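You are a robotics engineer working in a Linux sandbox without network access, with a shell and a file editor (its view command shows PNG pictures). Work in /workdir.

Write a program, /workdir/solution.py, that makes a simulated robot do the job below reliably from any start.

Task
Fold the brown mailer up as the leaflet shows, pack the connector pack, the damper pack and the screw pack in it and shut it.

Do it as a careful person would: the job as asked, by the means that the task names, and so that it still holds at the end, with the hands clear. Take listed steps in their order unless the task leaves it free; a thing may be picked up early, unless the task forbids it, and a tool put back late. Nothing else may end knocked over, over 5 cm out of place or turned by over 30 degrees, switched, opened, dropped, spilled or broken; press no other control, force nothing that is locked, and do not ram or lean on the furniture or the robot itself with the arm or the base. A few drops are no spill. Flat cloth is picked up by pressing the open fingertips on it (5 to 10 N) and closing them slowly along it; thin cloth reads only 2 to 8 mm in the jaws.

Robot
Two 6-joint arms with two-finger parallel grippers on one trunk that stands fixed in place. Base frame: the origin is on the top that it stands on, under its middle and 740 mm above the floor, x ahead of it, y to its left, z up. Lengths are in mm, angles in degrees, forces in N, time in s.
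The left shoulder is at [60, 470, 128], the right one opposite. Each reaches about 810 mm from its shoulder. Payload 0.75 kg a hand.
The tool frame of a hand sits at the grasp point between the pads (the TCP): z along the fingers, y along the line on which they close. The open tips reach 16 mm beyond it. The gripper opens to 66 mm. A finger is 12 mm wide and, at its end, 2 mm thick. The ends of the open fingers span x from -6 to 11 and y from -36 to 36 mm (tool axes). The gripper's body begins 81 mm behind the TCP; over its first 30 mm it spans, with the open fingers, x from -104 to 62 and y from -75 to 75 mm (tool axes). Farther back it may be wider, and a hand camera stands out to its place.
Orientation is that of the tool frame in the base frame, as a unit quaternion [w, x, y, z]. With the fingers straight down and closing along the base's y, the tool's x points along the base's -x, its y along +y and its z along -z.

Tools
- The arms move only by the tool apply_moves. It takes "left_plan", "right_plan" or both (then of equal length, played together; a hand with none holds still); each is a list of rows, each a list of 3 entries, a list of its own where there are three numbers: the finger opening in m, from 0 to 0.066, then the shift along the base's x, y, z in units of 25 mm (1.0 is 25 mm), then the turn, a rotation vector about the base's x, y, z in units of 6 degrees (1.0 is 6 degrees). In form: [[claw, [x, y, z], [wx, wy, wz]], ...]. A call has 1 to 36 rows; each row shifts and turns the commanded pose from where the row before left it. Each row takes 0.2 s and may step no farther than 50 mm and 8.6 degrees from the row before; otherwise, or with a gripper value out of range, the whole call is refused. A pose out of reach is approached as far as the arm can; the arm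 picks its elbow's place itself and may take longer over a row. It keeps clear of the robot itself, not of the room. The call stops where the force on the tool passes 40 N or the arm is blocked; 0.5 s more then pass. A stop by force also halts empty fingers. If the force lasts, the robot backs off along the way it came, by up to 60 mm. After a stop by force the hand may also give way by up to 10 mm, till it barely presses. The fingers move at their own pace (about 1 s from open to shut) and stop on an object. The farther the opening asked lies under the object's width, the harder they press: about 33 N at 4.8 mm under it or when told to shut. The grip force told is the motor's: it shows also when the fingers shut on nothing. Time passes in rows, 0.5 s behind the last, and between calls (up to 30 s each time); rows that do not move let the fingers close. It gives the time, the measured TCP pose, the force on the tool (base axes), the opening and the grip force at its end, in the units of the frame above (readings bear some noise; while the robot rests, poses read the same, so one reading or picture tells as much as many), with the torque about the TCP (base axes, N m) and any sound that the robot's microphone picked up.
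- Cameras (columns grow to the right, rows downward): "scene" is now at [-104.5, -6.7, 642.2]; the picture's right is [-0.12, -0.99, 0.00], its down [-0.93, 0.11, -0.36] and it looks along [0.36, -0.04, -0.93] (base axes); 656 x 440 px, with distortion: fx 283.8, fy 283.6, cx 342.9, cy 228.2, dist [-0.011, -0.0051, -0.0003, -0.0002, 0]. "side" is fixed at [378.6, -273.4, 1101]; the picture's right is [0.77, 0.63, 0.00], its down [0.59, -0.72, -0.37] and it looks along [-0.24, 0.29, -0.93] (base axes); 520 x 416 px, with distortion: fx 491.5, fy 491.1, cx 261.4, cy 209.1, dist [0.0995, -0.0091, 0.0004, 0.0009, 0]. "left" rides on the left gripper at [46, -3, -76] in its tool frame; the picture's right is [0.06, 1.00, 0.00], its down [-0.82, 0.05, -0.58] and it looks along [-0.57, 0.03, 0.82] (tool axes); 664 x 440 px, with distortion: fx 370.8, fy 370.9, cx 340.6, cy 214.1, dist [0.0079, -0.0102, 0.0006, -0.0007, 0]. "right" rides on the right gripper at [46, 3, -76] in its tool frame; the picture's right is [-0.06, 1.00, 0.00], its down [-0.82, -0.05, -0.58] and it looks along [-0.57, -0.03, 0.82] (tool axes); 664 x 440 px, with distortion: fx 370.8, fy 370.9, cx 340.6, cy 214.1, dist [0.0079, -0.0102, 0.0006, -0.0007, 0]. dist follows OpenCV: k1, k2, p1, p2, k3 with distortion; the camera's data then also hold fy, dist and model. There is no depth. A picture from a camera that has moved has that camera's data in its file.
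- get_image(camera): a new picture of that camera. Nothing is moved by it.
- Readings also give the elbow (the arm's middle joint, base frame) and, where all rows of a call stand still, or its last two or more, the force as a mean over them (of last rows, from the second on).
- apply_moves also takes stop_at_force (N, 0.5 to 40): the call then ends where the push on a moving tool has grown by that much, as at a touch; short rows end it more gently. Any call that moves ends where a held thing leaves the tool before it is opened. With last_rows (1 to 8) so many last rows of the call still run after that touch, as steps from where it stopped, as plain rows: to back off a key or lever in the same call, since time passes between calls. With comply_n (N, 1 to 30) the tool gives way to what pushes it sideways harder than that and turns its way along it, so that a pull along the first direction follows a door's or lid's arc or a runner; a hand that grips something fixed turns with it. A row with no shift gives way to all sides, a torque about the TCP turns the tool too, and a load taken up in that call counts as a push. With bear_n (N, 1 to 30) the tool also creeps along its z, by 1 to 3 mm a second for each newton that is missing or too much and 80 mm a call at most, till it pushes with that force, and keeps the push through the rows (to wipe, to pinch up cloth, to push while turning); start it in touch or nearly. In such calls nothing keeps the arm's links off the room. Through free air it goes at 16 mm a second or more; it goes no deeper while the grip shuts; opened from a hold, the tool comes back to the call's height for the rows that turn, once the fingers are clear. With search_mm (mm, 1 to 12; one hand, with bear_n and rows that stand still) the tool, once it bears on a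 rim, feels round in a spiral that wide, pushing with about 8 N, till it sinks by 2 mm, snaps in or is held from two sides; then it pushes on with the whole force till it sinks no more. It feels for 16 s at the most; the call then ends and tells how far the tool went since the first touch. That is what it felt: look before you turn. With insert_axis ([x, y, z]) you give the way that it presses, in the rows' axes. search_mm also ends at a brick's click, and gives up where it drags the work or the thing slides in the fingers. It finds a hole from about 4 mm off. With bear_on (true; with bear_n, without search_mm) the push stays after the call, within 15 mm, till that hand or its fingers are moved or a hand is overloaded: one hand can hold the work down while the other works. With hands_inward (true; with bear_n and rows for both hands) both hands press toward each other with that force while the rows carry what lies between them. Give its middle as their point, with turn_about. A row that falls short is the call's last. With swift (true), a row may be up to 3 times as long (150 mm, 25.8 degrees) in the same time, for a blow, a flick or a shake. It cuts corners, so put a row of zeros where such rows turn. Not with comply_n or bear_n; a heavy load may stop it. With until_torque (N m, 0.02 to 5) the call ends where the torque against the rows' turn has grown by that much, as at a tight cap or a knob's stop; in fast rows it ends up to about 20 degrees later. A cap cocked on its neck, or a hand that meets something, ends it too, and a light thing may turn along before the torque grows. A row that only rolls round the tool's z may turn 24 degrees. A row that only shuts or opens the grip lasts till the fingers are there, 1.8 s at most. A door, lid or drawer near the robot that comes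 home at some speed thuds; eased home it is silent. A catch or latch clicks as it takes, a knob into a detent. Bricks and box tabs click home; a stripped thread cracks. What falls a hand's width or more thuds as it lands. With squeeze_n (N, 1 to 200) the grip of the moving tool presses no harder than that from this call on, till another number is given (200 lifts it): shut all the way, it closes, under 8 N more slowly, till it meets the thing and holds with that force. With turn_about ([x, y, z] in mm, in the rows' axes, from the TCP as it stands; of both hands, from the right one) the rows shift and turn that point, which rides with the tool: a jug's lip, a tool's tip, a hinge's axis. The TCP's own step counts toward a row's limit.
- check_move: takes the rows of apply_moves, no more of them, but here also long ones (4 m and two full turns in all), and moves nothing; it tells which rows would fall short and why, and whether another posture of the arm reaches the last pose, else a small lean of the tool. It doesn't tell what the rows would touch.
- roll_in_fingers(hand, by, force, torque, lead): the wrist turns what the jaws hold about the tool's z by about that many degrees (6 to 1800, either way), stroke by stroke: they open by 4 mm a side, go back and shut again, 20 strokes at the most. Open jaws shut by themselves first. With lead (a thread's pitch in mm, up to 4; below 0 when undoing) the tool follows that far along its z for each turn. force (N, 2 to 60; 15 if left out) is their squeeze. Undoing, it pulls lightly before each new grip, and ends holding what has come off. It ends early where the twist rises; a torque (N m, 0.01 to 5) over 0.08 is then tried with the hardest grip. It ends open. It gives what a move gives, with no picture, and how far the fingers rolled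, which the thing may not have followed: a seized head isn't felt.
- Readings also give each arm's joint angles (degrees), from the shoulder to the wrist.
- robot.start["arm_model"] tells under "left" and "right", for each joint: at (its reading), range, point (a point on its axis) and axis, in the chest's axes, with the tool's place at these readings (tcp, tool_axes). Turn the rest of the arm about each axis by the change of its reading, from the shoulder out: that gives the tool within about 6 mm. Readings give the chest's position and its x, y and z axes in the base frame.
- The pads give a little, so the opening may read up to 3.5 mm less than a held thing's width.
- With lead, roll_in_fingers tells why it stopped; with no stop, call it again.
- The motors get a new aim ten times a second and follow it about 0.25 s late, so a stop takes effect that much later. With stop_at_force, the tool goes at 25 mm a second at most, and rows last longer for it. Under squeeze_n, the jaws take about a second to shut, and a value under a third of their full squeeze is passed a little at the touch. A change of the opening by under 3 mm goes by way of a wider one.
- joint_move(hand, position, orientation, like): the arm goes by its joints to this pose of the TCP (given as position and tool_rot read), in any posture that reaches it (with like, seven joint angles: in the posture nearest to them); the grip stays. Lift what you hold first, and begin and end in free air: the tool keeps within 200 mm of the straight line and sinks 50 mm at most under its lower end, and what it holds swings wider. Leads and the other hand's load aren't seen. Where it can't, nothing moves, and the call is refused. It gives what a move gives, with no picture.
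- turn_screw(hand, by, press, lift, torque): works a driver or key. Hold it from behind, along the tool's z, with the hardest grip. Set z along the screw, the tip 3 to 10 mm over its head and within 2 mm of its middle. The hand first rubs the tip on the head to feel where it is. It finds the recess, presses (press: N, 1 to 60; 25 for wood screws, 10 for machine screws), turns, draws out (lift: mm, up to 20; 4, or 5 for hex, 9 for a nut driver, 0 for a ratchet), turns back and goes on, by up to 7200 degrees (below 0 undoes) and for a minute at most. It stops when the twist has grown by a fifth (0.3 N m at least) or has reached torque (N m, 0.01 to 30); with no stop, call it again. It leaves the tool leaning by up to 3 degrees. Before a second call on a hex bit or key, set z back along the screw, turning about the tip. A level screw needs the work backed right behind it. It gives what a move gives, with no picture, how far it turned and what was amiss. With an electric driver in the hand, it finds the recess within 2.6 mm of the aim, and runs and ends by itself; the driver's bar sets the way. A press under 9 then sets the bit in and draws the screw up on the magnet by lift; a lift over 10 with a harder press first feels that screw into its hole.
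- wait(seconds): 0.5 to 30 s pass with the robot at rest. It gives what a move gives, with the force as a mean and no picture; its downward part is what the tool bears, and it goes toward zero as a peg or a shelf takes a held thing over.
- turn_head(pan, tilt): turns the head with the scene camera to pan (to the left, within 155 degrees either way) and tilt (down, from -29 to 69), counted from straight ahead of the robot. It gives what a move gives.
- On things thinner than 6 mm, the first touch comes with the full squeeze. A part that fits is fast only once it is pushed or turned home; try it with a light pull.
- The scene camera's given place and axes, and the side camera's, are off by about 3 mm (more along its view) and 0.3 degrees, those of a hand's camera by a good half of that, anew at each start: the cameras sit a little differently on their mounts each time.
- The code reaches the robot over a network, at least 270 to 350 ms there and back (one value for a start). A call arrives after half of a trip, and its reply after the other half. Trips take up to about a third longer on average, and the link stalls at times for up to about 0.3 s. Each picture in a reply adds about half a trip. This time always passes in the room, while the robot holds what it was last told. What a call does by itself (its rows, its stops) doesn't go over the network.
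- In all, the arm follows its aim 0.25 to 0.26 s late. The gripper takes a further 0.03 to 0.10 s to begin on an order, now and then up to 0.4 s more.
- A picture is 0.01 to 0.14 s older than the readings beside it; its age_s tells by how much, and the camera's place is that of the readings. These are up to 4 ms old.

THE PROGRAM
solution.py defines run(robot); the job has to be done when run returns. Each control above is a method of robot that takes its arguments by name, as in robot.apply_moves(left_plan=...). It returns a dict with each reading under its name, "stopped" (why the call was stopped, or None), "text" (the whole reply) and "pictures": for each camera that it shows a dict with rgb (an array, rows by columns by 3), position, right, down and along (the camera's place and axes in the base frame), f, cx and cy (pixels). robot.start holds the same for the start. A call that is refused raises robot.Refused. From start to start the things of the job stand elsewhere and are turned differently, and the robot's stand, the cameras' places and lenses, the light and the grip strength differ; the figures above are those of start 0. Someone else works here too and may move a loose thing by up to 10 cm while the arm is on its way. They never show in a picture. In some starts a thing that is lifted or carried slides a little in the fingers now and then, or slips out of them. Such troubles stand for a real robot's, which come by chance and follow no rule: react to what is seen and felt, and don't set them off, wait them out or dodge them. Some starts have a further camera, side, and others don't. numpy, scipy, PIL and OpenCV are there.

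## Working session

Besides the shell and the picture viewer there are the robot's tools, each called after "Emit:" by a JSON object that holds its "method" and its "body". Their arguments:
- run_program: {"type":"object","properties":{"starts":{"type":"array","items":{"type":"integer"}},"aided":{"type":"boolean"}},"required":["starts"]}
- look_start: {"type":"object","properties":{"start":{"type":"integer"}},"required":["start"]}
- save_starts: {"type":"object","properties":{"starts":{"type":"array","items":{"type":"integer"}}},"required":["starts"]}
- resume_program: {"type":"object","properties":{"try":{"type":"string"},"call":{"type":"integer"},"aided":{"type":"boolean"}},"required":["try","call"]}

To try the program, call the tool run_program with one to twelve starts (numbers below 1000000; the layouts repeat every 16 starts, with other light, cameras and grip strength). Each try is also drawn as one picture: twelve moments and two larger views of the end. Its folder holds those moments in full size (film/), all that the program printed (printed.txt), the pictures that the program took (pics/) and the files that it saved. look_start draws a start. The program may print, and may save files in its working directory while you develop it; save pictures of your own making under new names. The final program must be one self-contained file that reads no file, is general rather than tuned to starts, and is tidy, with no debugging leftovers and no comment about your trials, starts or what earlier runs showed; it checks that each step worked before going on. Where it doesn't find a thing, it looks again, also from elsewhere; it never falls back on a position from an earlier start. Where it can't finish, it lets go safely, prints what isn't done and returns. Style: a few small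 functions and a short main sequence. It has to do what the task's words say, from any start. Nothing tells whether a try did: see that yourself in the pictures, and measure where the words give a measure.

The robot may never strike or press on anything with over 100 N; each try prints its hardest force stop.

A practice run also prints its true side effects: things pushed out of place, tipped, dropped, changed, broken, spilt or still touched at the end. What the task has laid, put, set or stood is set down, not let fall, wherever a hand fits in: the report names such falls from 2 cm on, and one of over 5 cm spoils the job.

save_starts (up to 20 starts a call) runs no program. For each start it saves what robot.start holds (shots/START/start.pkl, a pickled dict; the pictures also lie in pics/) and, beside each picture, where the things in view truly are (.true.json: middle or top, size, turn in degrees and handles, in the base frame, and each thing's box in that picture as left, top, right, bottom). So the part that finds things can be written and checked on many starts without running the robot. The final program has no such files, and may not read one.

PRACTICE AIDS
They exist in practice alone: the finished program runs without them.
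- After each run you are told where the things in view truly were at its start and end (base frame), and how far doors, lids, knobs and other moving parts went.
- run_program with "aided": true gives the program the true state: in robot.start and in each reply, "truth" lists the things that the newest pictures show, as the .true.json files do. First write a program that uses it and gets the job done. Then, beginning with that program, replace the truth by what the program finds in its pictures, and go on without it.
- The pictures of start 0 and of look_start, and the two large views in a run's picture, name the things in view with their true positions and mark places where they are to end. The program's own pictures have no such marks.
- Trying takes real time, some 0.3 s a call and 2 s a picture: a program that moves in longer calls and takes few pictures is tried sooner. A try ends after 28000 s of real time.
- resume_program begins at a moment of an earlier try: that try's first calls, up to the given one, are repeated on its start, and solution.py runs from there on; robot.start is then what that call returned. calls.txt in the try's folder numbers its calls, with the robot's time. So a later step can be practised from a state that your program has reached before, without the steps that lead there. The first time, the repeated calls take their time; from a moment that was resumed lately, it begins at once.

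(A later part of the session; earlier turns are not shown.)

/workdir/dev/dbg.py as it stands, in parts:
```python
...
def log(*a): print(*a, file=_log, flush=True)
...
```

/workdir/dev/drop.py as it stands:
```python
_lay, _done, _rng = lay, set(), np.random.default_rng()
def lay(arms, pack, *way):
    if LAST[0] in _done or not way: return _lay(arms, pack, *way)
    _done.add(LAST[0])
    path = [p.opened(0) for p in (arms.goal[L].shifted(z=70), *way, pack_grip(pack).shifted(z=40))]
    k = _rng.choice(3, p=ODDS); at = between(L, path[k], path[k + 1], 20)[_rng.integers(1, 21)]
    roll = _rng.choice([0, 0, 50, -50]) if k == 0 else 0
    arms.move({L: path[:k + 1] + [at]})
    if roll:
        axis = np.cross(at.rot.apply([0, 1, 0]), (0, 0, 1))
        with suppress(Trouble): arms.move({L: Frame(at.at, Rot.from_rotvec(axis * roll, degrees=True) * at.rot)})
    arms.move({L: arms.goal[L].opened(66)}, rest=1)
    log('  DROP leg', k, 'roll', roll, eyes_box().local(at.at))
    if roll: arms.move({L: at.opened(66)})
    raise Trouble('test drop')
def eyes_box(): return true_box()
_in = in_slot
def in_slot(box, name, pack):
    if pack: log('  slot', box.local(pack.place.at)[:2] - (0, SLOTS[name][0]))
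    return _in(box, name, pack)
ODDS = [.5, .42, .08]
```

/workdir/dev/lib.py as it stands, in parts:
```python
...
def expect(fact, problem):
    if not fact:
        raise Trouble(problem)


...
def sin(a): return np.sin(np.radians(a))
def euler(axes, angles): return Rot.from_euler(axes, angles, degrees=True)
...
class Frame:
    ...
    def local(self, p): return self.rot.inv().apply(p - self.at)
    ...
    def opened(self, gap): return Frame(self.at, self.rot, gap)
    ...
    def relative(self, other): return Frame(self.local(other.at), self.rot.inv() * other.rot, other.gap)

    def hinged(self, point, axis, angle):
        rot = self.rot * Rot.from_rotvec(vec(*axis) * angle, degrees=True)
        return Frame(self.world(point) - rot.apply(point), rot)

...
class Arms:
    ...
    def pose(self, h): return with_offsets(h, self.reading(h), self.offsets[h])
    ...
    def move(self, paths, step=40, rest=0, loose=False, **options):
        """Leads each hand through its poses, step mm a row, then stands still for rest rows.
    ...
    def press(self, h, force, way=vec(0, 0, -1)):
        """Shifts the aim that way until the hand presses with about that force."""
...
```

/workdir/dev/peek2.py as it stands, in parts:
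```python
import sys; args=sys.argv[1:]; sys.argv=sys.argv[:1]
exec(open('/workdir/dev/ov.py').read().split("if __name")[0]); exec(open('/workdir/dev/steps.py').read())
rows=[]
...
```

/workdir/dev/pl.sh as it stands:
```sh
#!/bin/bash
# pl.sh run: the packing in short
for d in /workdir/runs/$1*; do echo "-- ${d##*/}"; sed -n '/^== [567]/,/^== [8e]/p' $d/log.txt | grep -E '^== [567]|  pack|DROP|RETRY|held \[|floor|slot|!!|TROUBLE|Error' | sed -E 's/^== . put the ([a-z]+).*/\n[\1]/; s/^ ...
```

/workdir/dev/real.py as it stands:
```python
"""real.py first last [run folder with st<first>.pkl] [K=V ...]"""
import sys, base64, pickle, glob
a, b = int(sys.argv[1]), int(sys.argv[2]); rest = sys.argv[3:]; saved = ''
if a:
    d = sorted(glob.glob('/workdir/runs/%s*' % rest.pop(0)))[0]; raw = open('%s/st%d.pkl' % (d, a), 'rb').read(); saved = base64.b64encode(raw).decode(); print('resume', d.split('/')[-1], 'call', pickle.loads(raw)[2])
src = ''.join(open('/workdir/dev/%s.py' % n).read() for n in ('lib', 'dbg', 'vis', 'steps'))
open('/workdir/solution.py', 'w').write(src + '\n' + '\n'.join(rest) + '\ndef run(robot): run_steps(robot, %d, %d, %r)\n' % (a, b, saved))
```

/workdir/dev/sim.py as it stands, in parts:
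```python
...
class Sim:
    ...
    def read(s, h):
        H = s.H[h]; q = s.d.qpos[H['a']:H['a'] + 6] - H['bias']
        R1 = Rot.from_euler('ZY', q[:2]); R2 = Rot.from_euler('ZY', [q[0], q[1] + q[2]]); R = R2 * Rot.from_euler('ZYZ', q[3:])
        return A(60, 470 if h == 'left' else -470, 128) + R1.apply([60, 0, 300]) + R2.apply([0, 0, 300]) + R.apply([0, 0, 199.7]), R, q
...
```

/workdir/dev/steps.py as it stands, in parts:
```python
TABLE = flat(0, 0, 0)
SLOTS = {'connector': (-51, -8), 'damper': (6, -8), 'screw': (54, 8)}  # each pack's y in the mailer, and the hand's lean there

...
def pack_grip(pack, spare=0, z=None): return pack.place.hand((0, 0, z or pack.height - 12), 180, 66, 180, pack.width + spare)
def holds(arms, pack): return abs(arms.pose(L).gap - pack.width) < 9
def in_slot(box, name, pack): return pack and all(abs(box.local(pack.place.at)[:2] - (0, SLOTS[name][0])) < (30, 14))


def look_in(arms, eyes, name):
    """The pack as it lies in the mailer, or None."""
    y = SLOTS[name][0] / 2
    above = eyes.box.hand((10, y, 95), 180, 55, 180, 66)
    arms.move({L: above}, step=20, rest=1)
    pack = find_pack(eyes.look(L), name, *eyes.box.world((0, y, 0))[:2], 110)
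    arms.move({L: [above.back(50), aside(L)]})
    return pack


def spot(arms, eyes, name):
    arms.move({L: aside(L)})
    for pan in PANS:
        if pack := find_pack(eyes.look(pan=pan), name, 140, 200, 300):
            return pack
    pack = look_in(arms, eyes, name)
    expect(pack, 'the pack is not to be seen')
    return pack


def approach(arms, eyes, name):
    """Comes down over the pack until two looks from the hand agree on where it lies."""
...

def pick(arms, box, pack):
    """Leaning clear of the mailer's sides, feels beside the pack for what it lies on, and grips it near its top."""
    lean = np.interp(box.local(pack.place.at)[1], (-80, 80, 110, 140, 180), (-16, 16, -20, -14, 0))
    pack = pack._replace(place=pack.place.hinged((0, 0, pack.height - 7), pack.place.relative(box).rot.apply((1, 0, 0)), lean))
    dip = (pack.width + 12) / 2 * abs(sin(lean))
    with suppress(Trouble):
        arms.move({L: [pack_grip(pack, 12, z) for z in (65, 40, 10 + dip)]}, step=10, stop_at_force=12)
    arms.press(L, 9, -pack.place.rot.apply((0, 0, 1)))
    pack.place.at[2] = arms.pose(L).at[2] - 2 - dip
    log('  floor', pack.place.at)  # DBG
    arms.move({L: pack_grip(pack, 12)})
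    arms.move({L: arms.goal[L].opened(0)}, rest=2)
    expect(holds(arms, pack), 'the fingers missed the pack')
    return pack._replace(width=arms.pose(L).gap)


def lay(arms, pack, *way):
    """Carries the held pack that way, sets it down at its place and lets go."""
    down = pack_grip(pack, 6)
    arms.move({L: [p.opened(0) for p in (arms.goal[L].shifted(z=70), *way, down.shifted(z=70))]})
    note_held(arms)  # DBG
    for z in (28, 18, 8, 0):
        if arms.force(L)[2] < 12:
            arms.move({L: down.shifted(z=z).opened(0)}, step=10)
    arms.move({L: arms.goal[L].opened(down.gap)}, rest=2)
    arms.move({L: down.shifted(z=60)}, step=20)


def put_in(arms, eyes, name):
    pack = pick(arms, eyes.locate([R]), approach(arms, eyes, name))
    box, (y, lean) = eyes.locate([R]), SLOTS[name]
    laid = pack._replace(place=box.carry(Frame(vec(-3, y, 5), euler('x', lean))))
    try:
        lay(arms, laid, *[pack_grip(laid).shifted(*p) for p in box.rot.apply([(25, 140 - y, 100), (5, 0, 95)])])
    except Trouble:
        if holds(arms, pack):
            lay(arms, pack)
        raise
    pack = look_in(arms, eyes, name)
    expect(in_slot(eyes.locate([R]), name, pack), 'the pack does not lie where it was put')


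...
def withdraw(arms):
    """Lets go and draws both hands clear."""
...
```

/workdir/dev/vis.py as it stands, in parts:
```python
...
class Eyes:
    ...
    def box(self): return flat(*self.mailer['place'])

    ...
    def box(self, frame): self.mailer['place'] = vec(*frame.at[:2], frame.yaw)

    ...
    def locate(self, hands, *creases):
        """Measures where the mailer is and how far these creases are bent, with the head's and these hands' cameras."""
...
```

```bash
cd /workdir/dev; grep -h '  slot' ../runs/075_*/log.txt | tr -d '\n' | sed 's/  slot//g'; echo; python - <<'E'
s = open('steps.py').read()
s = s.replace("SLOTS = {'connector': (-51, -8), 'damper': (6, -8), 'screw': (54, 8)}  # each pack's y in the mailer, and the hand's lean there", "SLOTS = {'connector': -51, 'damper': 6, 'screw': 54}  # each pack's y in the mailer")
s = s.replace("(0, SLOTS[name][0])) < (30, 14))", "(0, SLOTS[name])) < (30, 18))").replace("SLOTS[name][0] / 2", "SLOTS[name] / 2")
i, j = s.index("def pick(arms"), s.index("def lay(")
s = s[:i] + '''def lean_at(y):
    """How far the hand leans to keep clear of walls and packs, at that y of the mailer."""
    return np.interp(y, (-80, -51, 6, 54, 80, 110, 140, 180), (-16, -8, -8, 8, 16, -20, -14, 0))


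def pick(arms, box, pack):
    """Feels on both sides of the pack for what it lies on, and grips it near its top."""
    y = box.local(pack.place.at)[1]
    pack = pack._replace(place=pack.place.hinged((0, 0, pack.height - 7), pack.place.relative(box).rot.apply((1, 0, 0)), lean_at(y)))
    spare = 12 if y > 95 else 7
    dip = (pack.width + spare) / 2 * abs(sin(lean_at(y)))
    with suppress(Trouble):
        arms.move({L: [pack_grip(pack, spare, z) for z in (65, 40, 10 + dip)]}, step=10, stop_at_force=12)
    arms.press(L, 9, pack.place.rot.apply((0, 0, -1)))
    pack.place.at[2] = arms.pose(L).at[2] - 2 - dip
    log('  floor', pack.place.at)  # DBG
    arms.move({L: pack_grip(pack, spare)})
    arms.move({L: arms.goal[L].opened(0)}, rest=2)
    expect(holds(arms, pack), 'the fingers missed the pack')
    return pack._replace(width=arms.pose(L).gap)


''' + s[j:]
s = s.replace("box, (y, lean) = eyes.locate([R]), SLOTS[name]", "box, y = eyes.locate([R]), SLOTS[name]").replace("euler('x', lean))))", "euler('x', lean_at(y)))))")
s = s.replace("    pack = look_in(arms, eyes, name)\n    expect(in_slot", "    pack = look_in(arms, eyes, name) or spot(arms, eyes, name)\n    expect(in_slot")
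open('steps.py', 'w').write(s)
E
sed -i 's/SLOTS\[name\]\[0\]/SLOTS[name]/' drop.py; grep -B1 -A16 'pack 23 ' ../runs/075_start78/log.txt | cut -c1-110; python real.py 6 7 075_start80 "SNAP=None" "$(cat drop.py)" "ODDS=[0,0,1]"
```

```text
 [-4.8  7. ] [-4.   1.4] [-3.8  4.7] [-2.3  1.4] [-2.2 -6.3] [-6.4  8.2] [-4.5  2.5] [-3.2 -5.3] [0.5 6.9] [-0.4  1.1] [-2.7 -6.5] [-1.  10.3] [-1.3  9.4] [0.5 0.8] [-2.3 -6.3] [-1.8  7.5] [-0.9  2.4] [-2.  -5.9] [-6.1  6.3] [-1.8 -0. ] [-5.9 -8.4]
649 l(-63 198 105) e(-6 1 3) r3 F(-2 1 9) g66 | lid=-17 box=206,-20,2/33/0
  pack 23 screw left true 47,119,10/147/0 fit 6.8 err 3 -5 -1 w40
   !! stopped in row 7 (left hand): the force on the tool changed by as much as was asked; the commanded pose 
652 l(-133 210 51) e(-9 1 32) r3 F(1 0 -2) g52 | box=236,-43,12/19/11
654 l(-135 209 50) e(-2 -1 3) r1 F(-1 -3 2) g52 | box=236,-43,13/19/11
655 l(-136 209 49) e(-3 -2 5) r1 F(-1 -1 4) g52 | 
656 l(-136 210 49) e(-3 -2 7) r1 F(0 0 3) g52 | box=236,-44,13/19/11
657 l(-136 209 48) e(-4 -2 8) r2 F(-1 1 4) g52 | 
658 l(-138 209 46) e(-5 -3 8) r2 F(-2 0 4) g52 | Llw=-4 box=236,-44,12/19/10
659 l(-144 210 44) e(-5 -2 8) r2 F(-1 1 3) g52 | box=239,-46,14/18/12 tabR(90.6 1.4)
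660 l(-148 208 42) e(-5 -2 9) r2 F(-2 -1 3) g52 | box=240,-47,16/17/14
662 l(-157 207 38) e(-4 -2 7) r2 F(-1 0 3) g52 | box=243,-50,19/15/17
663 l(-163 207 36) e(-5 -2 8) r2 F(0 0 1) g52 | box=246,-52,21/14/20
664 l(-168 207 33) e(-4 -2 8) r2 F(-2 0 2) g52 | box=248,-55,24/13/22
665 l(-172 207 30) e(-4 -2 7) r1 F(-2 1 3) g52 | Llw=-2 box=250,-57,26/12/25
666 l(-177 206 28) e(-4 -2 8) r1 F(1 0 2) g52 | box=251,-59,28/11/26
RETRY the hand found nothing to press on
667 l(-181 203 33) e(-2 -2 5) r1 F(0 1 -2) g66 | box=253,-58,25/11/23
resume 075_start80 call 264
```

Emit:
{"method": "resume_program", "body": {"try": "075_start80", "call": 264, "aided": true}}

```text
start 80: the program ran to its end; ended at 671 s after 121 calls; force stops 0; side effects: sp connector was dropped, not set down; sp damper was dropped, not set down; connector pack was let fall 9 cm into its place; damper pack was let fall 8 cm into its place; picture: runs/076_start80/film.png
truly, at the start (base frame, mm): brown mailer middle [172.0, -87.0, 2.0], turned 66.0 degrees; connector pack middle [106.0, 291.0, 28.0], turned 103.0 degrees; brown mailer inside top [169.0, -85.0, 3.0], turned 66.0 degrees; damper pack middle [183.0, 309.0, 23.0], turned 108.0 degrees; screw pack middle [30.0, 272.0, 22.0], turned 98.0 degrees; brown mailer right front ear middle [303.0, -13.0, 2.0], turned to -0.0 degrees (shut 90.0, open 0.0); brown mailer right outer wall middle [226.0, 32.0, 2.0], turned to -0.0 degrees (shut 90.0, open 0.0); brown mailer right wall top middle [240.0, 64.0, 2.0], turned to 0.0 degrees (shut 90.0, open 0.0); brown mailer right inner wall middle [254.0, 95.0, 2.0], turned to 0.0 degrees (shut 90.0, open 0.0); brown mailer front wall middle [255.0, -124.0, 2.0], turned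 to 0.0 degrees (shut 90.0, open 0.0); brown mailer right back ear middle [141.0, 60.0, 2.0], turned to 0.0 degrees (shut 90.0, open 0.0); brown mailer back wall middle [90.0, -49.0, 2.0], turned to -0.0 degrees (shut 90.0, open 0.0); brown mailer right lid wing middle [53.0, 88.0, 2.0], turned to 0.0 degrees (shut 90.0, open 0.0); brown mailer left front ear middle [204.0, -234.0, 2.0], turned to -0.0 degrees (shut 90.0, open 0.0); brown mailer left outer wall middle [119.0, -205.0, 2.0], turned to -0.0 degrees (shut 90.0, open 0.0); brown mailer lid middle [9.0, -13.0, 2.0], turned to -0.0 degrees (shut 90.0, open 0.0)
truly, at the end (base frame, mm): brown mailer middle [222.0, -31.0, 2.0], turned 124.0 degrees; connector pack middle [245.0, -69.0, 19.0], turned -145.0 degrees; brown mailer inside top [219.0, -34.0, 3.0], turned 124.0 degrees; damper pack middle [223.0, -31.0, 14.0], turned -148.0 degrees; screw pack middle [30.0, 272.0, 22.0], turned 98.0 degrees; brown mailer left lid wing middle [218.0, -167.0, 120.0], turned to 0.6 degrees (shut 90.0, open 0.0); brown mailer left wall top middle [275.0, -110.0, 64.0], turned to 92.9 degrees (shut 90.0, open 0.0); brown mailer left back ear middle [247.0, -129.0, 33.0], turned to 89.5 degrees (shut 90.0, open 0.0); brown mailer left outer wall middle [277.0, -113.0, 33.0], turned to 89.5 degrees (shut 90.0, open 0.0); brown mailer left inner wall middle [273.0, -107.0, 33.0], turned to 86.4 degrees (shut 90.0, open 0.0); brown mailer left front ear middle [304.0, -91.0, 33.0], turned to 89.5 degrees (shut 90.0, open 0.0); brown mailer tuck flap middle [136.0, -90.0, 201.0], turned to 0.2 degrees (shut 90.0, open 0.0); brown mailer lid middle [157.0, -76.0, 119.0], turned to -14.3 degrees (shut 90.0, open 0.0); parts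 board middle [104.0, 290.0, 6.0], turned 104.0 degrees; brown mailer right front ear middle [198.0, 67.0, 33.0], turned to 89.5 degrees (shut 90.0, open 0.0); brown mailer back wall middle [172.0, -65.0, 33.0], turned to 87.2 degrees (shut 90.0, open 0.0)
truly, parts that move: brown mailer right front ear turns from 90 (shut) to 0 (open) degrees: -0 at the start, -0.7 to 170.1 on the way, 89.5 at the end; brown mailer right outer wall turns from 90 (shut) to 0 (open) degrees: -0 at the start, -0.5 to 90.5 on the way, 89.5 at the end; brown mailer right wall top turns from 90 (shut) to 0 (open) degrees: 0 at the start, 0 to 99.1 on the way, 93.2 at the end; brown mailer right inner wall turns from 90 (shut) to 0 (open) degrees: 0 at the start, 0 to 99.8 on the way, 86.2 at the end; brown mailer front wall turns from 90 (shut) to 0 (open) degrees: 0 at the start, 0 to 99.5 on the way, 87.2 at the end; brown mailer right back ear turns from 90 (shut) to 0 (open) degrees: 0 at the start, -3.3 to 143.3 on the way, 89.5 at the end; brown mailer back wall turns from 90 (shut) to 0 (open) degrees: -0 at the start, -0.1 to 136.3 on the way, 87.2 at the end; brown mailer right lid wing turns from 90 (shut) to 0 (open) degrees: 0 at the start, -1.6 to 0.2 on the way, -1.2 at the end
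put_in: test drop
put_in: the fingers missed the pack
put_in: the fingers missed the pack
put_in: the fingers missed the pack
put_in: the fingers missed the pack
```

```bash
cd /workdir/dev; ./pl.sh 076 | cut -c1-900
```

```text
-- 076_start80
;[damper];1s 183,309,23/108/0 f2.0 e3 -2 -1 w28;2l  f1.6 e2 -2 -1 w28;3l  f1.7 e2 -2 -1 w28;floor 12.5;DROP leg 2 roll 0 [ 0.1 7.7 93.4];RETRY test drop;4s 217,-16,14/-146/0 f2.1 e-5 -2 -1 w28;5l  f6.7 e-2 -2 -0 w28;6l  f6.8 e-2 -2 -0 w28;floor 19.8;RETRY the fingers missed the pack;7s 221,-22,14/-149/0 f2.6 e-5 -1 0 w28;8l  f6.8 e-3 -1 1 w28;9l  f6.7 e-3 -1 1 w28;!! row 10 force;floor 28.9;RETRY the fingers missed the pack;10s 222,-25,14/-149/0 f2.2 e-5 -1 -0 w28;11l  f6.7 e-3 -1 0 w28;12l  f7.1 e-3 -1 1 w28;!! row 10 force;floor 29.;RETRY the fingers missed the pack;13s 222,-27,14/-148/0 f1.7 e-5 -1 -1 w28;14l  f6.8 e-3 -1 1 w28;15l  f7.1 e-2 -2 -1 w28;!! row 10 force;floor 28.9;RETRY the fingers missed the pack;TROUBLE gave up;
```

```bash
cd /workdir/dev; python - <<'E'
s = open('steps.py').read()
i, j = s.index("def pick(arms"), s.index("def lay(")
s = s[:i] + '''def close_on(arms, box, pack):
    """Feels on both sides of the pack for what it lies on, and shuts the fingers near its top."""
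    lean = lean_at(box.local(pack.place.at)[1])
    pack = pack._replace(place=pack.place.hinged((0, 0, pack.height - 7), pack.place.relative(box).rot.apply((1, 0, 0)), lean))
    dip = (pack.width + 12) / 2 * abs(sin(lean))
    with suppress(Trouble):
        arms.move({L: [pack_grip(pack, 12, z) for z in (65, 40, 10 + dip)]}, step=10, stop_at_force=12)
    arms.press(L, 9, pack.place.rot.apply((0, 0, -1)))
    pack.place.at[2] = arms.pose(L).at[2] - 2 - dip
    log('  floor', pack.place.at)  # DBG
    arms.move({L: pack_grip(pack, 12)})
    arms.move({L: arms.goal[L].opened(0)}, rest=2)
    return pack._replace(width=arms.pose(L).gap)


''' + s[j:]
s = s.replace('''    pack = pick(arms, eyes.locate([R]), approach(arms, eyes, name))
''', '''    """Lays a pack in its slot; one that has fallen into it stays there if no finger fits beside it."""
    box, seen = eyes.locate([R]), approach(arms, eyes, name)
    pack = close_on(arms, box, seen)
    if not holds(arms, seen):
        expect(in_slot(box, name, seen), 'the fingers missed the pack')
        return withdraw(arms)
''')
open('steps.py', 'w').write(s)
E
cp steps.py steps12.py; cat build.py; python build.py; cd ..; wc -l solution.py; python -m pyflakes solution.py 2>&1 | head; grep -nE 'DBG|log\(|note|snap|truth|open\(' solution.py; awk 'length>140' solution.py | wc -l
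```

```text
import re
head = '''"""Folds the brown mailer, packs the three packs in it and shuts it.

Lengths are in mm and angles in degrees. The mailer's frame lies under the middle of its base, with x toward its front wall.
L and R name the hands and the mailer's sides, and are the sign of their y.
"""
'''
src = head + ''.join(open('/workdir/dev/%s.py' % n).read() for n in ('lib', 'vis', 'steps'))
src = ''.join(l for l in src.splitlines(True) if '# DBG' not in l)
compile(src, 'solution.py', 'exec'); open('/workdir/solution.py', 'w').write(src); print(len(src.splitlines()), 'lines')
894 lines
894 solution.py
python3.13: No module named pyflakes
3
```

Emit:
{"method": "run_program", "body": {"starts": [84,85,86,87,88,89,90,91,92,93,94,95]}}

```text
start 84: the program ran to its end; ended at 639 s after 363 calls; force stops 0; side effects: none; picture: runs/077_start84/film.png
truly, at the start (base frame, mm): brown mailer middle [181.0, -98.0, 2.0], turned 110.0 degrees; connector pack middle [136.0, 288.0, 28.0], turned 95.0 degrees; brown mailer inside top [178.0, -99.0, 3.0], turned 110.0 degrees; damper pack middle [215.0, 297.0, 23.0], turned 100.0 degrees; screw pack middle [57.0, 279.0, 22.0], turned 90.0 degrees; brown mailer right front ear middle [224.0, 46.0, 2.0], turned to -0.0 degrees (shut 90.0, open 0.0); brown mailer front wall middle [266.0, -67.0, 2.0], turned to 0.0 degrees (shut 90.0, open 0.0); brown mailer right outer wall middle [137.0, 24.0, 2.0], turned to -0.0 degrees (shut 90.0, open 0.0); brown mailer right wall top middle [125.0, 57.0, 2.0], turned to 0.0 degrees (shut 90.0, open 0.0); brown mailer right inner wall middle [113.0, 89.0, 2.0], turned to 0.0 degrees (shut 90.0, open 0.0); brown mailer left front ear middle [307.0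, -181.0, 2.0], turned to -0.0 degrees (shut 90.0, open 0.0); brown mailer right back ear middle [56.0, -14.0, 2.0], turned to 0.0 degrees (shut 90.0, open 0.0); brown mailer back wall middle [96.0, -129.0, 2.0], turned to -0.0 degrees (shut 90.0, open 0.0); parts board middle [133.0, 288.0, 6.0], turned 96.0 degrees; brown mailer left outer wall middle [226.0, -220.0, 2.0], turned to -0.0 degrees (shut 90.0, open 0.0); brown mailer left wall top middle [238.0, -253.0, 2.0], turned to 0.0 degrees (shut 90.0, open 0.0)
truly, at the end (base frame, mm): brown mailer middle [203.0, 7.0, 2.0], turned 133.0 degrees; connector pack middle [229.0, -31.0, 19.0], turned -137.0 degrees; brown mailer inside top [200.0, 5.0, 3.0], turned 133.0 degrees; damper pack middle [161.0, 71.0, 14.0], turned -137.0 degrees; screw pack middle [58.0, 279.0, 22.0], turned 90.0 degrees; brown mailer left lid wing middle [220.0, -127.0, 120.0], turned to 0.6 degrees (shut 90.0, open 0.0); brown mailer left wall top middle [268.0, -63.0, 64.0], turned to 92.9 degrees (shut 90.0, open 0.0); brown mailer left back ear middle [242.0, -86.0, 33.0], turned to 89.5 degrees (shut 90.0, open 0.0); parts board middle [133.0, 288.0, 6.0], turned 96.0 degrees; brown mailer left outer wall middle [270.0, -65.0, 33.0], turned to 89.5 degrees (shut 90.0, open 0.0); brown mailer left inner wall middle [265.0, -60.0, 33.0], turned to 86.4 degrees (shut 90.0, open 0.0); brown mailer right front ear middle [164.0, 100.0, 33.0], turned to 89.5 degrees (shut 90.0, open 0.0); brown mailer tuck flap middle [128.0, -62.0, 201.0], turned to 0.2 degrees (shut 90.0, open 0.0); brown mailer front wall middle [248.0, 48.0, 33.0], turned to 86.9 degrees (shut 90.0, open 0.0); brown mailer left front ear middle [293.0, -39.0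, 33.0], turned to 89.5 degrees (shut 90.0, open 0.0); brown mailer right wall top middle [139.0, 77.0, 64.0], turned to 93.0 degrees (shut 90.0, open 0.0)
truly, parts that move: brown mailer right front ear turns from 90 (shut) to 0 (open) degrees: -0 at the start, -0.9 to 166.7 on the way, 89.5 at the end; brown mailer front wall turns from 90 (shut) to 0 (open) degrees: 0 at the start, 0 to 99.4 on the way, 86.9 at the end; brown mailer right outer wall turns from 90 (shut) to 0 (open) degrees: -0 at the start, -0.7 to 90.5 on the way, 89.5 at the end; brown mailer right wall top turns from 90 (shut) to 0 (open) degrees: 0 at the start, 0 to 98.8 on the way, 93 at the end; brown mailer right inner wall turns from 90 (shut) to 0 (open) degrees: 0 at the start, 0 to 100.5 on the way, 86.4 at the end; brown mailer left front ear turns from 90 (shut) to 0 (open) degrees: -0 at the start, -1 to 162.2 on the way, 89.5 at the end; brown mailer right back ear turns from 90 (shut) to 0 (open) degrees: 0 at the start, -4 to 143.1 on the way, 89.5 at the end; brown mailer back wall turns from 90 (shut) to 0 (open) degrees: -0 at the start, -0 to 136.7 on the way, 87.2 at the end
put_in: stopped in row 23 (left hand): the held thing left the tool; the commanded pose is now the measured one
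put_in: stopped in row 9 (left hand): the held thing left the tool; the commanded pose is now the measured one
put_in: the fingers missed the pack
put_in: the fingers missed the pack
put_in: the fingers missed the pack
Not done: put the damper pack in, put the screw pack in, bend the tuck flap, shut the lid

start 85: the program ran to its end; ended at 678 s after 366 calls; force stops 0; side effects: none; picture: runs/077_start85/film.png
truly, at the start (base frame, mm): brown mailer middle [152.0, -108.0, 2.0], turned 70.0 degrees; connector pack middle [135.0, 282.0, 28.0], turned 85.0 degrees; brown mailer inside top [148.0, -107.0, 3.0], turned 70.0 degrees; damper pack middle [214.0, 277.0, 23.0], turned 90.0 degrees; screw pack middle [56.0, 288.0, 22.0], turned 80.0 degrees; brown mailer left front ear middle [194.0, -253.0, 2.0], turned to -0.0 degrees (shut 90.0, open 0.0); parts board middle [132.0, 282.0, 6.0], turned 86.0 degrees; brown mailer left inner wall middle [84.0, -295.0, 2.0], turned to 0.0 degrees (shut 90.0, open 0.0); brown mailer left wall top middle [95.0, -263.0, 2.0], turned to 0.0 degrees (shut 90.0, open 0.0); brown mailer front wall middle [237.0, -139.0, 2.0], turned to 0.0 degrees (shut 90.0, open 0.0); brown mailer left outer wall middle [107.0, -230.0, 2.0], turned to -0.0 degrees (shut 90.0, open 0.0); brown mailer right inner wall middle [221.0, 79.0, 2.0], turned to 0.0 degrees (shut 90.0, open 0.0)
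truly, at the end (base frame, mm): brown mailer middle [119.0, -14.0, 2.0], turned 88.0 degrees; connector pack middle [115.0, -63.0, 19.0], turned 179.0 degrees; brown mailer inside top [115.0, -14.0, 3.0], turned 88.0 degrees; damper pack middle [113.0, -15.0, 14.0], turned 179.0 degrees; screw pack middle [117.0, 37.0, 13.0], turned 177.0 degrees; brown mailer left wall top middle [115.0, -109.0, 64.0], turned to 92.6 degrees (shut 90.0, open 0.0); brown mailer right wall top middle [122.0, 81.0, 64.0], turned to 92.2 degrees (shut 90.0, open 0.0); brown mailer left front ear middle [150.0, -110.0, 33.0], turned to 89.5 degrees (shut 90.0, open 0.0); brown mailer left outer wall middle [115.0, -113.0, 33.0], turned to 89.6 degrees (shut 90.0, open 0.0); parts board middle [132.0, 282.0, 6.0], turned 86.0 degrees; brown mailer left lid wing middle [112.0, -101.0, 39.0], turned to 89.0 degrees (shut 90.0, open 0.0); brown mailer left inner wall middle [115.0, -106.0, 33.0], turned to 86.8 degrees (shut 90.0, open 0.0); brown mailer right front ear middle [156.0, 80.0, 33.0], turned to 89.5 degrees (shut 90.0, open 0.0); brown mailer right outer wall middle [122.0, 84.0, 33.0], turned to 89.5 degrees (shut 90.0, open 0.0); brown mailer right lid wing middle [118.0, 73.0, 39.0], turned to 89.0 degrees (shut 90.0, open 0.0); brown mailer right inner wall middle [122.0, 77.0, 33.0], turned to 87.2 degrees (shut 90.0, open 0.0)
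truly, parts that move: brown mailer left front ear turns from 90 (shut) to 0 (open) degrees: -0 at the start, -0.8 to 161.5 on the way, 89.5 at the end; brown mailer left inner wall turns from 90 (shut) to 0 (open) degrees: 0 at the start, -0.1 to 108.7 on the way, 86.8 at the end; brown mailer left wall top turns from 90 (shut) to 0 (open) degrees: 0 at the start, 0 to 99.1 on the way, 92.6 at the end; brown mailer front wall turns from 90 (shut) to 0 (open) degrees: 0 at the start, 0 to 97.8 on the way, 86.8 at the end; brown mailer left outer wall turns from 90 (shut) to 0 (open) degrees: -0 at the start, -0.1 to 90.4 on the way, 89.6 at the end; brown mailer right inner wall turns from 90 (shut) to 0 (open) degrees: 0 at the start, -0.1 to 109.8 on the way, 87.2 at the end; brown mailer right wall top turns from 90 (shut) to 0 (open) degrees: 0 at the start, -0.1 to 99.3 on the way, 92.2 at the end; brown mailer right front ear turns from 90 (shut) to 0 (open) degrees: -0 at the start, -0.7 to 162.4 on the way, 89.5 at the end
put_in: the fingers missed the pack
The mailer is folded, packed and shut.

start 86: the program ran to its end; ended at 667 s after 371 calls; force stops 0; side effects: none; picture: runs/077_start86/film.png
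truly, at the start (base frame, mm): brown mailer middle [165.0, -93.0, 2.0], turned 75.0 degrees; connector pack middle [130.0, 284.0, 28.0], turned 84.0 degrees; brown mailer inside top [161.0, -92.0, 3.0], turned 75.0 degrees; damper pack middle [209.0, 277.0, 23.0], turned 89.0 degrees; screw pack middle [52.0, 291.0, 22.0], turned 79.0 degrees; brown mailer left front ear middle [219.0, -234.0, 2.0], turned to -0.0 degrees (shut 90.0, open 0.0); parts board middle [127.0, 284.0, 6.0], turned 85.0 degrees; brown mailer left inner wall middle [112.0, -285.0, 2.0], turned to 0.0 degrees (shut 90.0, open 0.0); brown mailer left wall top middle [121.0, -252.0, 2.0], turned to 0.0 degrees (shut 90.0, open 0.0); brown mailer right inner wall middle [218.0, 99.0, 2.0], turned to 0.0 degrees (shut 90.0, open 0.0); brown mailer left outer wall middle [130.0, -219.0, 2.0], turned to -0.0 degrees (shut 90.0, open 0.0); brown mailer front wall middle [252.0, -117.0, 2.0], turned to 0.0 degrees (shut 90.0, open 0.0); brown mailer right wall top middle [209.0, 66.0, 2.0], turned to 0.0 degrees (shut 90.0, open 0.0)
truly, at the end (base frame, mm): brown mailer middle [115.0, -15.0, 2.0], turned 89.0 degrees; connector pack middle [106.0, -63.0, 19.0], turned 179.0 degrees; brown mailer inside top [111.0, -15.0, 3.0], turned 89.0 degrees; damper pack middle [106.0, -16.0, 14.0], turned 174.0 degrees; screw pack middle [114.0, 35.0, 13.0], turned 177.0 degrees; brown mailer left wall top middle [113.0, -110.0, 64.0], turned to 92.2 degrees (shut 90.0, open 0.0); brown mailer right wall top middle [116.0, 80.0, 64.0], turned to 91.8 degrees (shut 90.0, open 0.0); brown mailer left front ear middle [147.0, -111.0, 33.0], turned to 89.5 degrees (shut 90.0, open 0.0); brown mailer left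 outer wall middle [113.0, -114.0, 33.0], turned to 89.5 degrees (shut 90.0, open 0.0); brown mailer left lid wing middle [109.0, -102.0, 39.0], turned to 89.0 degrees (shut 90.0, open 0.0); parts board middle [128.0, 284.0, 6.0], turned 85.0 degrees; brown mailer left inner wall middle [113.0, -106.0, 33.0], turned to 87.1 degrees (shut 90.0, open 0.0); brown mailer right front ear middle [150.0, 80.0, 33.0], turned to 89.5 degrees (shut 90.0, open 0.0); brown mailer right outer wall middle [116.0, 84.0, 33.0], turned to 89.5 degrees (shut 90.0, open 0.0); brown mailer right lid wing middle [111.0, 72.0, 39.0], turned to 89.0 degrees (shut 90.0, open 0.0); brown mailer left back ear middle [79.0, -110.0, 33.0], turned to 89.5 degrees (shut 90.0, open 0.0)
truly, parts that move: brown mailer left front ear turns from 90 (shut) to 0 (open) degrees: -0 at the start, -0.7 to 161 on the way, 89.5 at the end; brown mailer left inner wall turns from 90 (shut) to 0 (open) degrees: 0 at the start, 0 to 108.8 on the way, 87.1 at the end; brown mailer left wall top turns from 90 (shut) to 0 (open) degrees: 0 at the start, 0 to 99 on the way, 92.2 at the end; brown mailer right inner wall turns from 90 (shut) to 0 (open) degrees: 0 at the start, 0 to 109.5 on the way, 87.6 at the end; brown mailer left outer wall turns from 90 (shut) to 0 (open) degrees: -0 at the start, -0.1 to 90.4 on the way, 89.5 at the end; brown mailer front wall turns from 90 (shut) to 0 (open) degrees: 0 at the start, 0 to 97.2 on the way, 87.2 at the end; brown mailer right wall top turns from 90 (shut) to 0 (open) degrees: 0 at the start, 0 to 98.9 on the way, 91.8 at the end; brown mailer right outer wall turns from 90 (shut) to 0 (open) degrees: -0 at the start, -0.4 to 90.4 on the way, 89.5 at the end
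put_in: the fingers missed the pack
The mailer is folded, packed and shut.

start 87: the program ran to its end; ended at 621 s after 339 calls; force stops 0; side effects: none; picture: runs/077_start87/film.png
truly, at the start (base frame, mm): brown mailer middle [183.0, -49.0, 2.0], turned 97.0 degrees; connector pack middle [130.0, 287.0, 28.0], turned 86.0 degrees; brown mailer inside top [179.0, -49.0, 3.0], turned 97.0 degrees; damper pack middle [209.0, 284.0, 23.0], turned 91.0 degrees; screw pack middle [51.0, 291.0, 22.0], turned 81.0 degrees; brown mailer left inner wall middle [207.0, -246.0, 2.0], turned to 0.0 degrees (shut 90.0, open 0.0); brown mailer left wall top middle [203.0, -212.0, 2.0], turned to 0.0 degrees (shut 90.0, open 0.0); brown mailer left front ear middle [286.0, -158.0, 2.0], turned to -0.0 degrees (shut 90.0, open 0.0); brown mailer left outer wall middle [198.0, -178.0, 2.0], turned to -0.0 degrees (shut 90.0, open 0.0); parts board middle [127.0, 287.0, 6.0], turned 87.0 degrees
truly, at the end (base frame, mm): brown mailer middle [113.0, -17.0, 2.0], turned 89.0 degrees; connector pack middle [108.0, -64.0, 19.0], turned 180.0 degrees; brown mailer inside top [109.0, -16.0, 3.0], turned 89.0 degrees; damper pack middle [106.0, -19.0, 14.0], turned 177.0 degrees; screw pack middle [110.0, 34.0, 13.0], turned 178.0 degrees; brown mailer left wall top middle [112.0, -112.0, 64.0], turned to 92.2 degrees (shut 90.0, open 0.0); brown mailer right wall top middle [114.0, 79.0, 64.0], turned to 92.5 degrees (shut 90.0, open 0.0); brown mailer left front ear middle [147.0, -112.0, 33.0], turned to 89.5 degrees (shut 90.0, open 0.0); brown mailer left outer wall middle [112.0, -115.0, 33.0], turned to 89.6 degrees (shut 90.0, open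 0.0); brown mailer left lid wing middle [110.0, -104.0, 39.0], turned to 89.0 degrees (shut 90.0, open 0.0); brown mailer left inner wall middle [112.0, -108.0, 33.0], turned to 87.1 degrees (shut 90.0, open 0.0); parts board middle [127.0, 287.0, 6.0], turned 87.0 degrees; brown mailer right front ear middle [149.0, 78.0, 33.0], turned to 89.5 degrees (shut 90.0, open 0.0); brown mailer right outer wall middle [114.0, 82.0, 33.0], turned to 89.6 degrees (shut 90.0, open 0.0); brown mailer left back ear middle [79.0, -111.0, 32.0], turned to 89.5 degrees (shut 90.0, open 0.0); brown mailer right lid wing middle [112.0, 71.0, 39.0], turned to 89.0 degrees (shut 90.0, open 0.0)
truly, parts that move: brown mailer left inner wall turns from 90 (shut) to 0 (open) degrees: 0 at the start, 0 to 106.3 on the way, 87.1 at the end; brown mailer left wall top turns from 90 (shut) to 0 (open) degrees: 0 at the start, 0 to 98.9 on the way, 92.2 at the end; brown mailer left front ear turns from 90 (shut) to 0 (open) degrees: -0 at the start, -1 to 162.5 on the way, 89.5 at the end; brown mailer left outer wall turns from 90 (shut) to 0 (open) degrees: -0 at the start, -0 to 90.4 on the way, 89.6 at the end; brown mailer right inner wall turns from 90 (shut) to 0 (open) degrees: 0 at the start, 0 to 110.3 on the way, 86.8 at the end; brown mailer right front ear turns from 90 (shut) to 0 (open) degrees: -0 at the start, -0.9 to 162.3 on the way, 89.5 at the end; brown mailer right wall top turns from 90 (shut) to 0 (open) degrees: 0 at the start, 0 to 99.4 on the way, 92.5 at the end; brown mailer left back ear turns from 90 (shut) to 0 (open) degrees: 0 at the start, -6.3 to 161.4 on the way, 89.5 at the end
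The mailer is folded, packed and shut.

start 88: the program ran to its end; ended at 706 s after 377 calls; force stops 0; side effects: none; picture: runs/077_start88/film.png
truly, at the start (base frame, mm): brown mailer middle [175.0, -41.0, 2.0], turned 113.0 degrees; connector pack middle [123.0, 302.0, 28.0], turned 83.0 degrees; brown mailer inside top [172.0, -42.0, 3.0], turned 113.0 degrees; damper pack middle [201.0, 294.0, 23.0], turned 88.0 degrees; screw pack middle [44.0, 310.0, 22.0], turned 78.0 degrees; brown mailer left inner wall middle [254.0, -224.0, 2.0], turned to 0.0 degrees (shut 90.0, open 0.0); brown mailer left wall top middle [240.0, -192.0, 2.0], turned to 0.0 degrees (shut 90.0, open 0.0); parts board middle [120.0, 303.0, 6.0], turned 84.0 degrees; brown mailer left outer wall middle [226.0, -160.0, 2.0], turned to -0.0 degrees (shut 90.0, open 0.0); brown mailer left front ear middle [305.0, -117.0, 2.0], turned to -0.0 degrees (shut 90.0, open 0.0); brown mailer left back ear middle [141.0, -187.0, 2.0], turned to 0.0 degrees (shut 90.0, open 0.0)
truly, at the end (base frame, mm): brown mailer middle [114.0, -15.0, 2.0], turned 89.0 degrees; connector pack middle [109.0, -64.0, 19.0], turned 178.0 degrees; brown mailer inside top [110.0, -15.0, 3.0], turned 89.0 degrees; damper pack middle [106.0, -16.0, 14.0], turned 177.0 degrees; screw pack middle [113.0, 35.0, 13.0], turned 177.0 degrees; brown mailer left wall top middle [112.0, -110.0, 64.0], turned to 92.3 degrees (shut 90.0, open 0.0); brown mailer right wall top middle [115.0, 80.0, 64.0], turned to 92.0 degrees (shut 90.0, open 0.0); brown mailer left front ear middle [146.0, -111.0, 33.0], turned to 89.5 degrees (shut 90.0, open 0.0); brown mailer left outer wall middle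 [112.0, -114.0, 33.0], turned to 89.5 degrees (shut 90.0, open 0.0); brown mailer left lid wing middle [108.0, -102.0, 39.0], turned to 89.0 degrees (shut 90.0, open 0.0); brown mailer left inner wall middle [112.0, -106.0, 33.0], turned to 87.0 degrees (shut 90.0, open 0.0); brown mailer right front ear middle [149.0, 80.0, 33.0], turned to 89.5 degrees (shut 90.0, open 0.0); brown mailer right outer wall middle [115.0, 84.0, 33.0], turned to 89.5 degrees (shut 90.0, open 0.0); parts board middle [120.0, 303.0, 6.0], turned 84.0 degrees; brown mailer right lid wing middle [111.0, 72.0, 39.0], turned to 89.0 degrees (shut 90.0, open 0.0); brown mailer left back ear middle [78.0, -110.0, 33.0], turned to 89.5 degrees (shut 90.0, open 0.0)
truly, parts that move: brown mailer left inner wall turns from 90 (shut) to 0 (open) degrees: 0 at the start, 0 to 109.7 on the way, 87 at the end; brown mailer left wall top turns from 90 (shut) to 0 (open) degrees: 0 at the start, 0 to 99 on the way, 92.3 at the end; brown mailer left outer wall turns from 90 (shut) to 0 (open) degrees: -0 at the start, -0.1 to 90.4 on the way, 89.5 at the end; brown mailer left front ear turns from 90 (shut) to 0 (open) degrees: -0 at the start, -0.7 to 161.1 on the way, 89.5 at the end; brown mailer left back ear turns from 90 (shut) to 0 (open) degrees: 0 at the start, -1.4 to 156.5 on the way, 89.5 at the end; brown mailer right front ear turns from 90 (shut) to 0 (open) degrees: -0 at the start, -0.7 to 162.3 on the way, 89.5 at the end; brown mailer right inner wall turns from 90 (shut) to 0 (open) degrees: 0 at the start, 0 to 109.6 on the way, 87.4 at the end; brown mailer right wall top turns from 90 (shut) to 0 (open) degrees: 0 at the start, 0 to 99.3 on the way, 92 at the end
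put_in: stopped in row 10 (left hand): the held thing left the tool; the commanded pose is now the measured one
The mailer is folded, packed and shut.

start 89: the program ran to its end; ended at 707 s after 379 calls; force stops 0; side effects: none; picture: runs/077_start89/film.png
truly, at the start (base frame, mm): brown mailer middle [175.0, -96.0, 2.0], turned 64.0 degrees; connector pack middle [141.0, 306.0, 28.0], turned 81.0 degrees; brown mailer inside top [171.0, -94.0, 3.0], turned 64.0 degrees; damper pack middle [219.0, 295.0, 23.0], turned 86.0 degrees; screw pack middle [63.0, 317.0, 22.0], turned 76.0 degrees; brown mailer right front ear middle [308.0, -26.0, 2.0], turned to -0.0 degrees (shut 90.0, open 0.0); brown mailer right wall top middle [247.0, 52.0, 2.0], turned to 0.0 degrees (shut 90.0, open 0.0); brown mailer right outer wall middle [232.0, 21.0, 2.0], turned to -0.0 degrees (shut 90.0, open 0.0); brown mailer right inner wall middle [262.0, 83.0, 2.0], turned to 0.0 degrees (shut 90.0, open 0.0); brown mailer right back ear middle [148.0, 52.0, 2.0], turned to 0.0 degrees (shut 90.0, open 0.0); brown mailer front wall middle [256.0, -136.0, 2.0], turned to 0.0 degrees (shut 90.0, open 0.0); brown mailer back wall middle [93.0, -56.0, 2.0], turned to -0.0 degrees (shut 90.0, open 0.0); brown mailer right lid wing middle [61.0, 82.0, 2.0], turned to 0.0 degrees (shut 90.0, open 0.0); brown mailer left front ear middle [202.0, -244.0, 2.0], turned to -0.0 degrees (shut 90.0, open 0.0); brown mailer lid middle [14.0, -17.0, 2.0], turned to -0.0 degrees (shut 90.0, open 0.0); parts board middle [138.0, 306.0, 6.0], turned 82.0 degrees
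truly, at the end (base frame, mm): brown mailer middle [114.0, -14.0, 2.0], turned 91.0 degrees; connector pack middle [115.0, -62.0, 19.0], turned -178.0 degrees; brown mailer inside top [110.0, -14.0, 3.0], turned 91.0 degrees; damper pack middle [109.0, -13.0, 14.0], turned -179.0 degrees; screw pack middle [112.0, 37.0, 13.0], turned -180.0 degrees; brown mailer left wall top middle [116.0, -109.0, 64.0], turned to 92.6 degrees (shut 90.0, open 0.0); brown mailer right wall top middle [113.0, 81.0, 64.0], turned to 92.1 degrees (shut 90.0, open 0.0); brown mailer left front ear middle [150.0, -109.0, 33.0], turned to 89.5 degrees (shut 90.0, open 0.0); brown mailer left outer wall middle [116.0, -113.0, 33.0], turned to 89.6 degrees (shut 90.0, open 0.0); brown mailer left lid wing middle [113.0, -102.0, 39.0], turned to 89.0 degrees (shut 90.0, open 0.0); brown mailer left inner wall middle [116.0, -106.0, 33.0], turned to 86.8 degrees (shut 90.0, open 0.0); brown mailer right front ear middle [147.0, 81.0, 33.0], turned to 89.5 degrees (shut 90.0, open 0.0); parts board middle [138.0, 306.0, 6.0], turned 82.0 degrees; brown mailer right outer wall middle [112.0, 84.0, 33.0], turned to 89.5 degrees (shut 90.0, open 0.0); brown mailer left back ear middle [83.0, -110.0, 32.0], turned to 89.5 degrees (shut 90.0, open 0.0); brown mailer right lid wing middle [110.0, 73.0, 39.0], turned to 89.0 degrees (shut 90.0, open 0.0)
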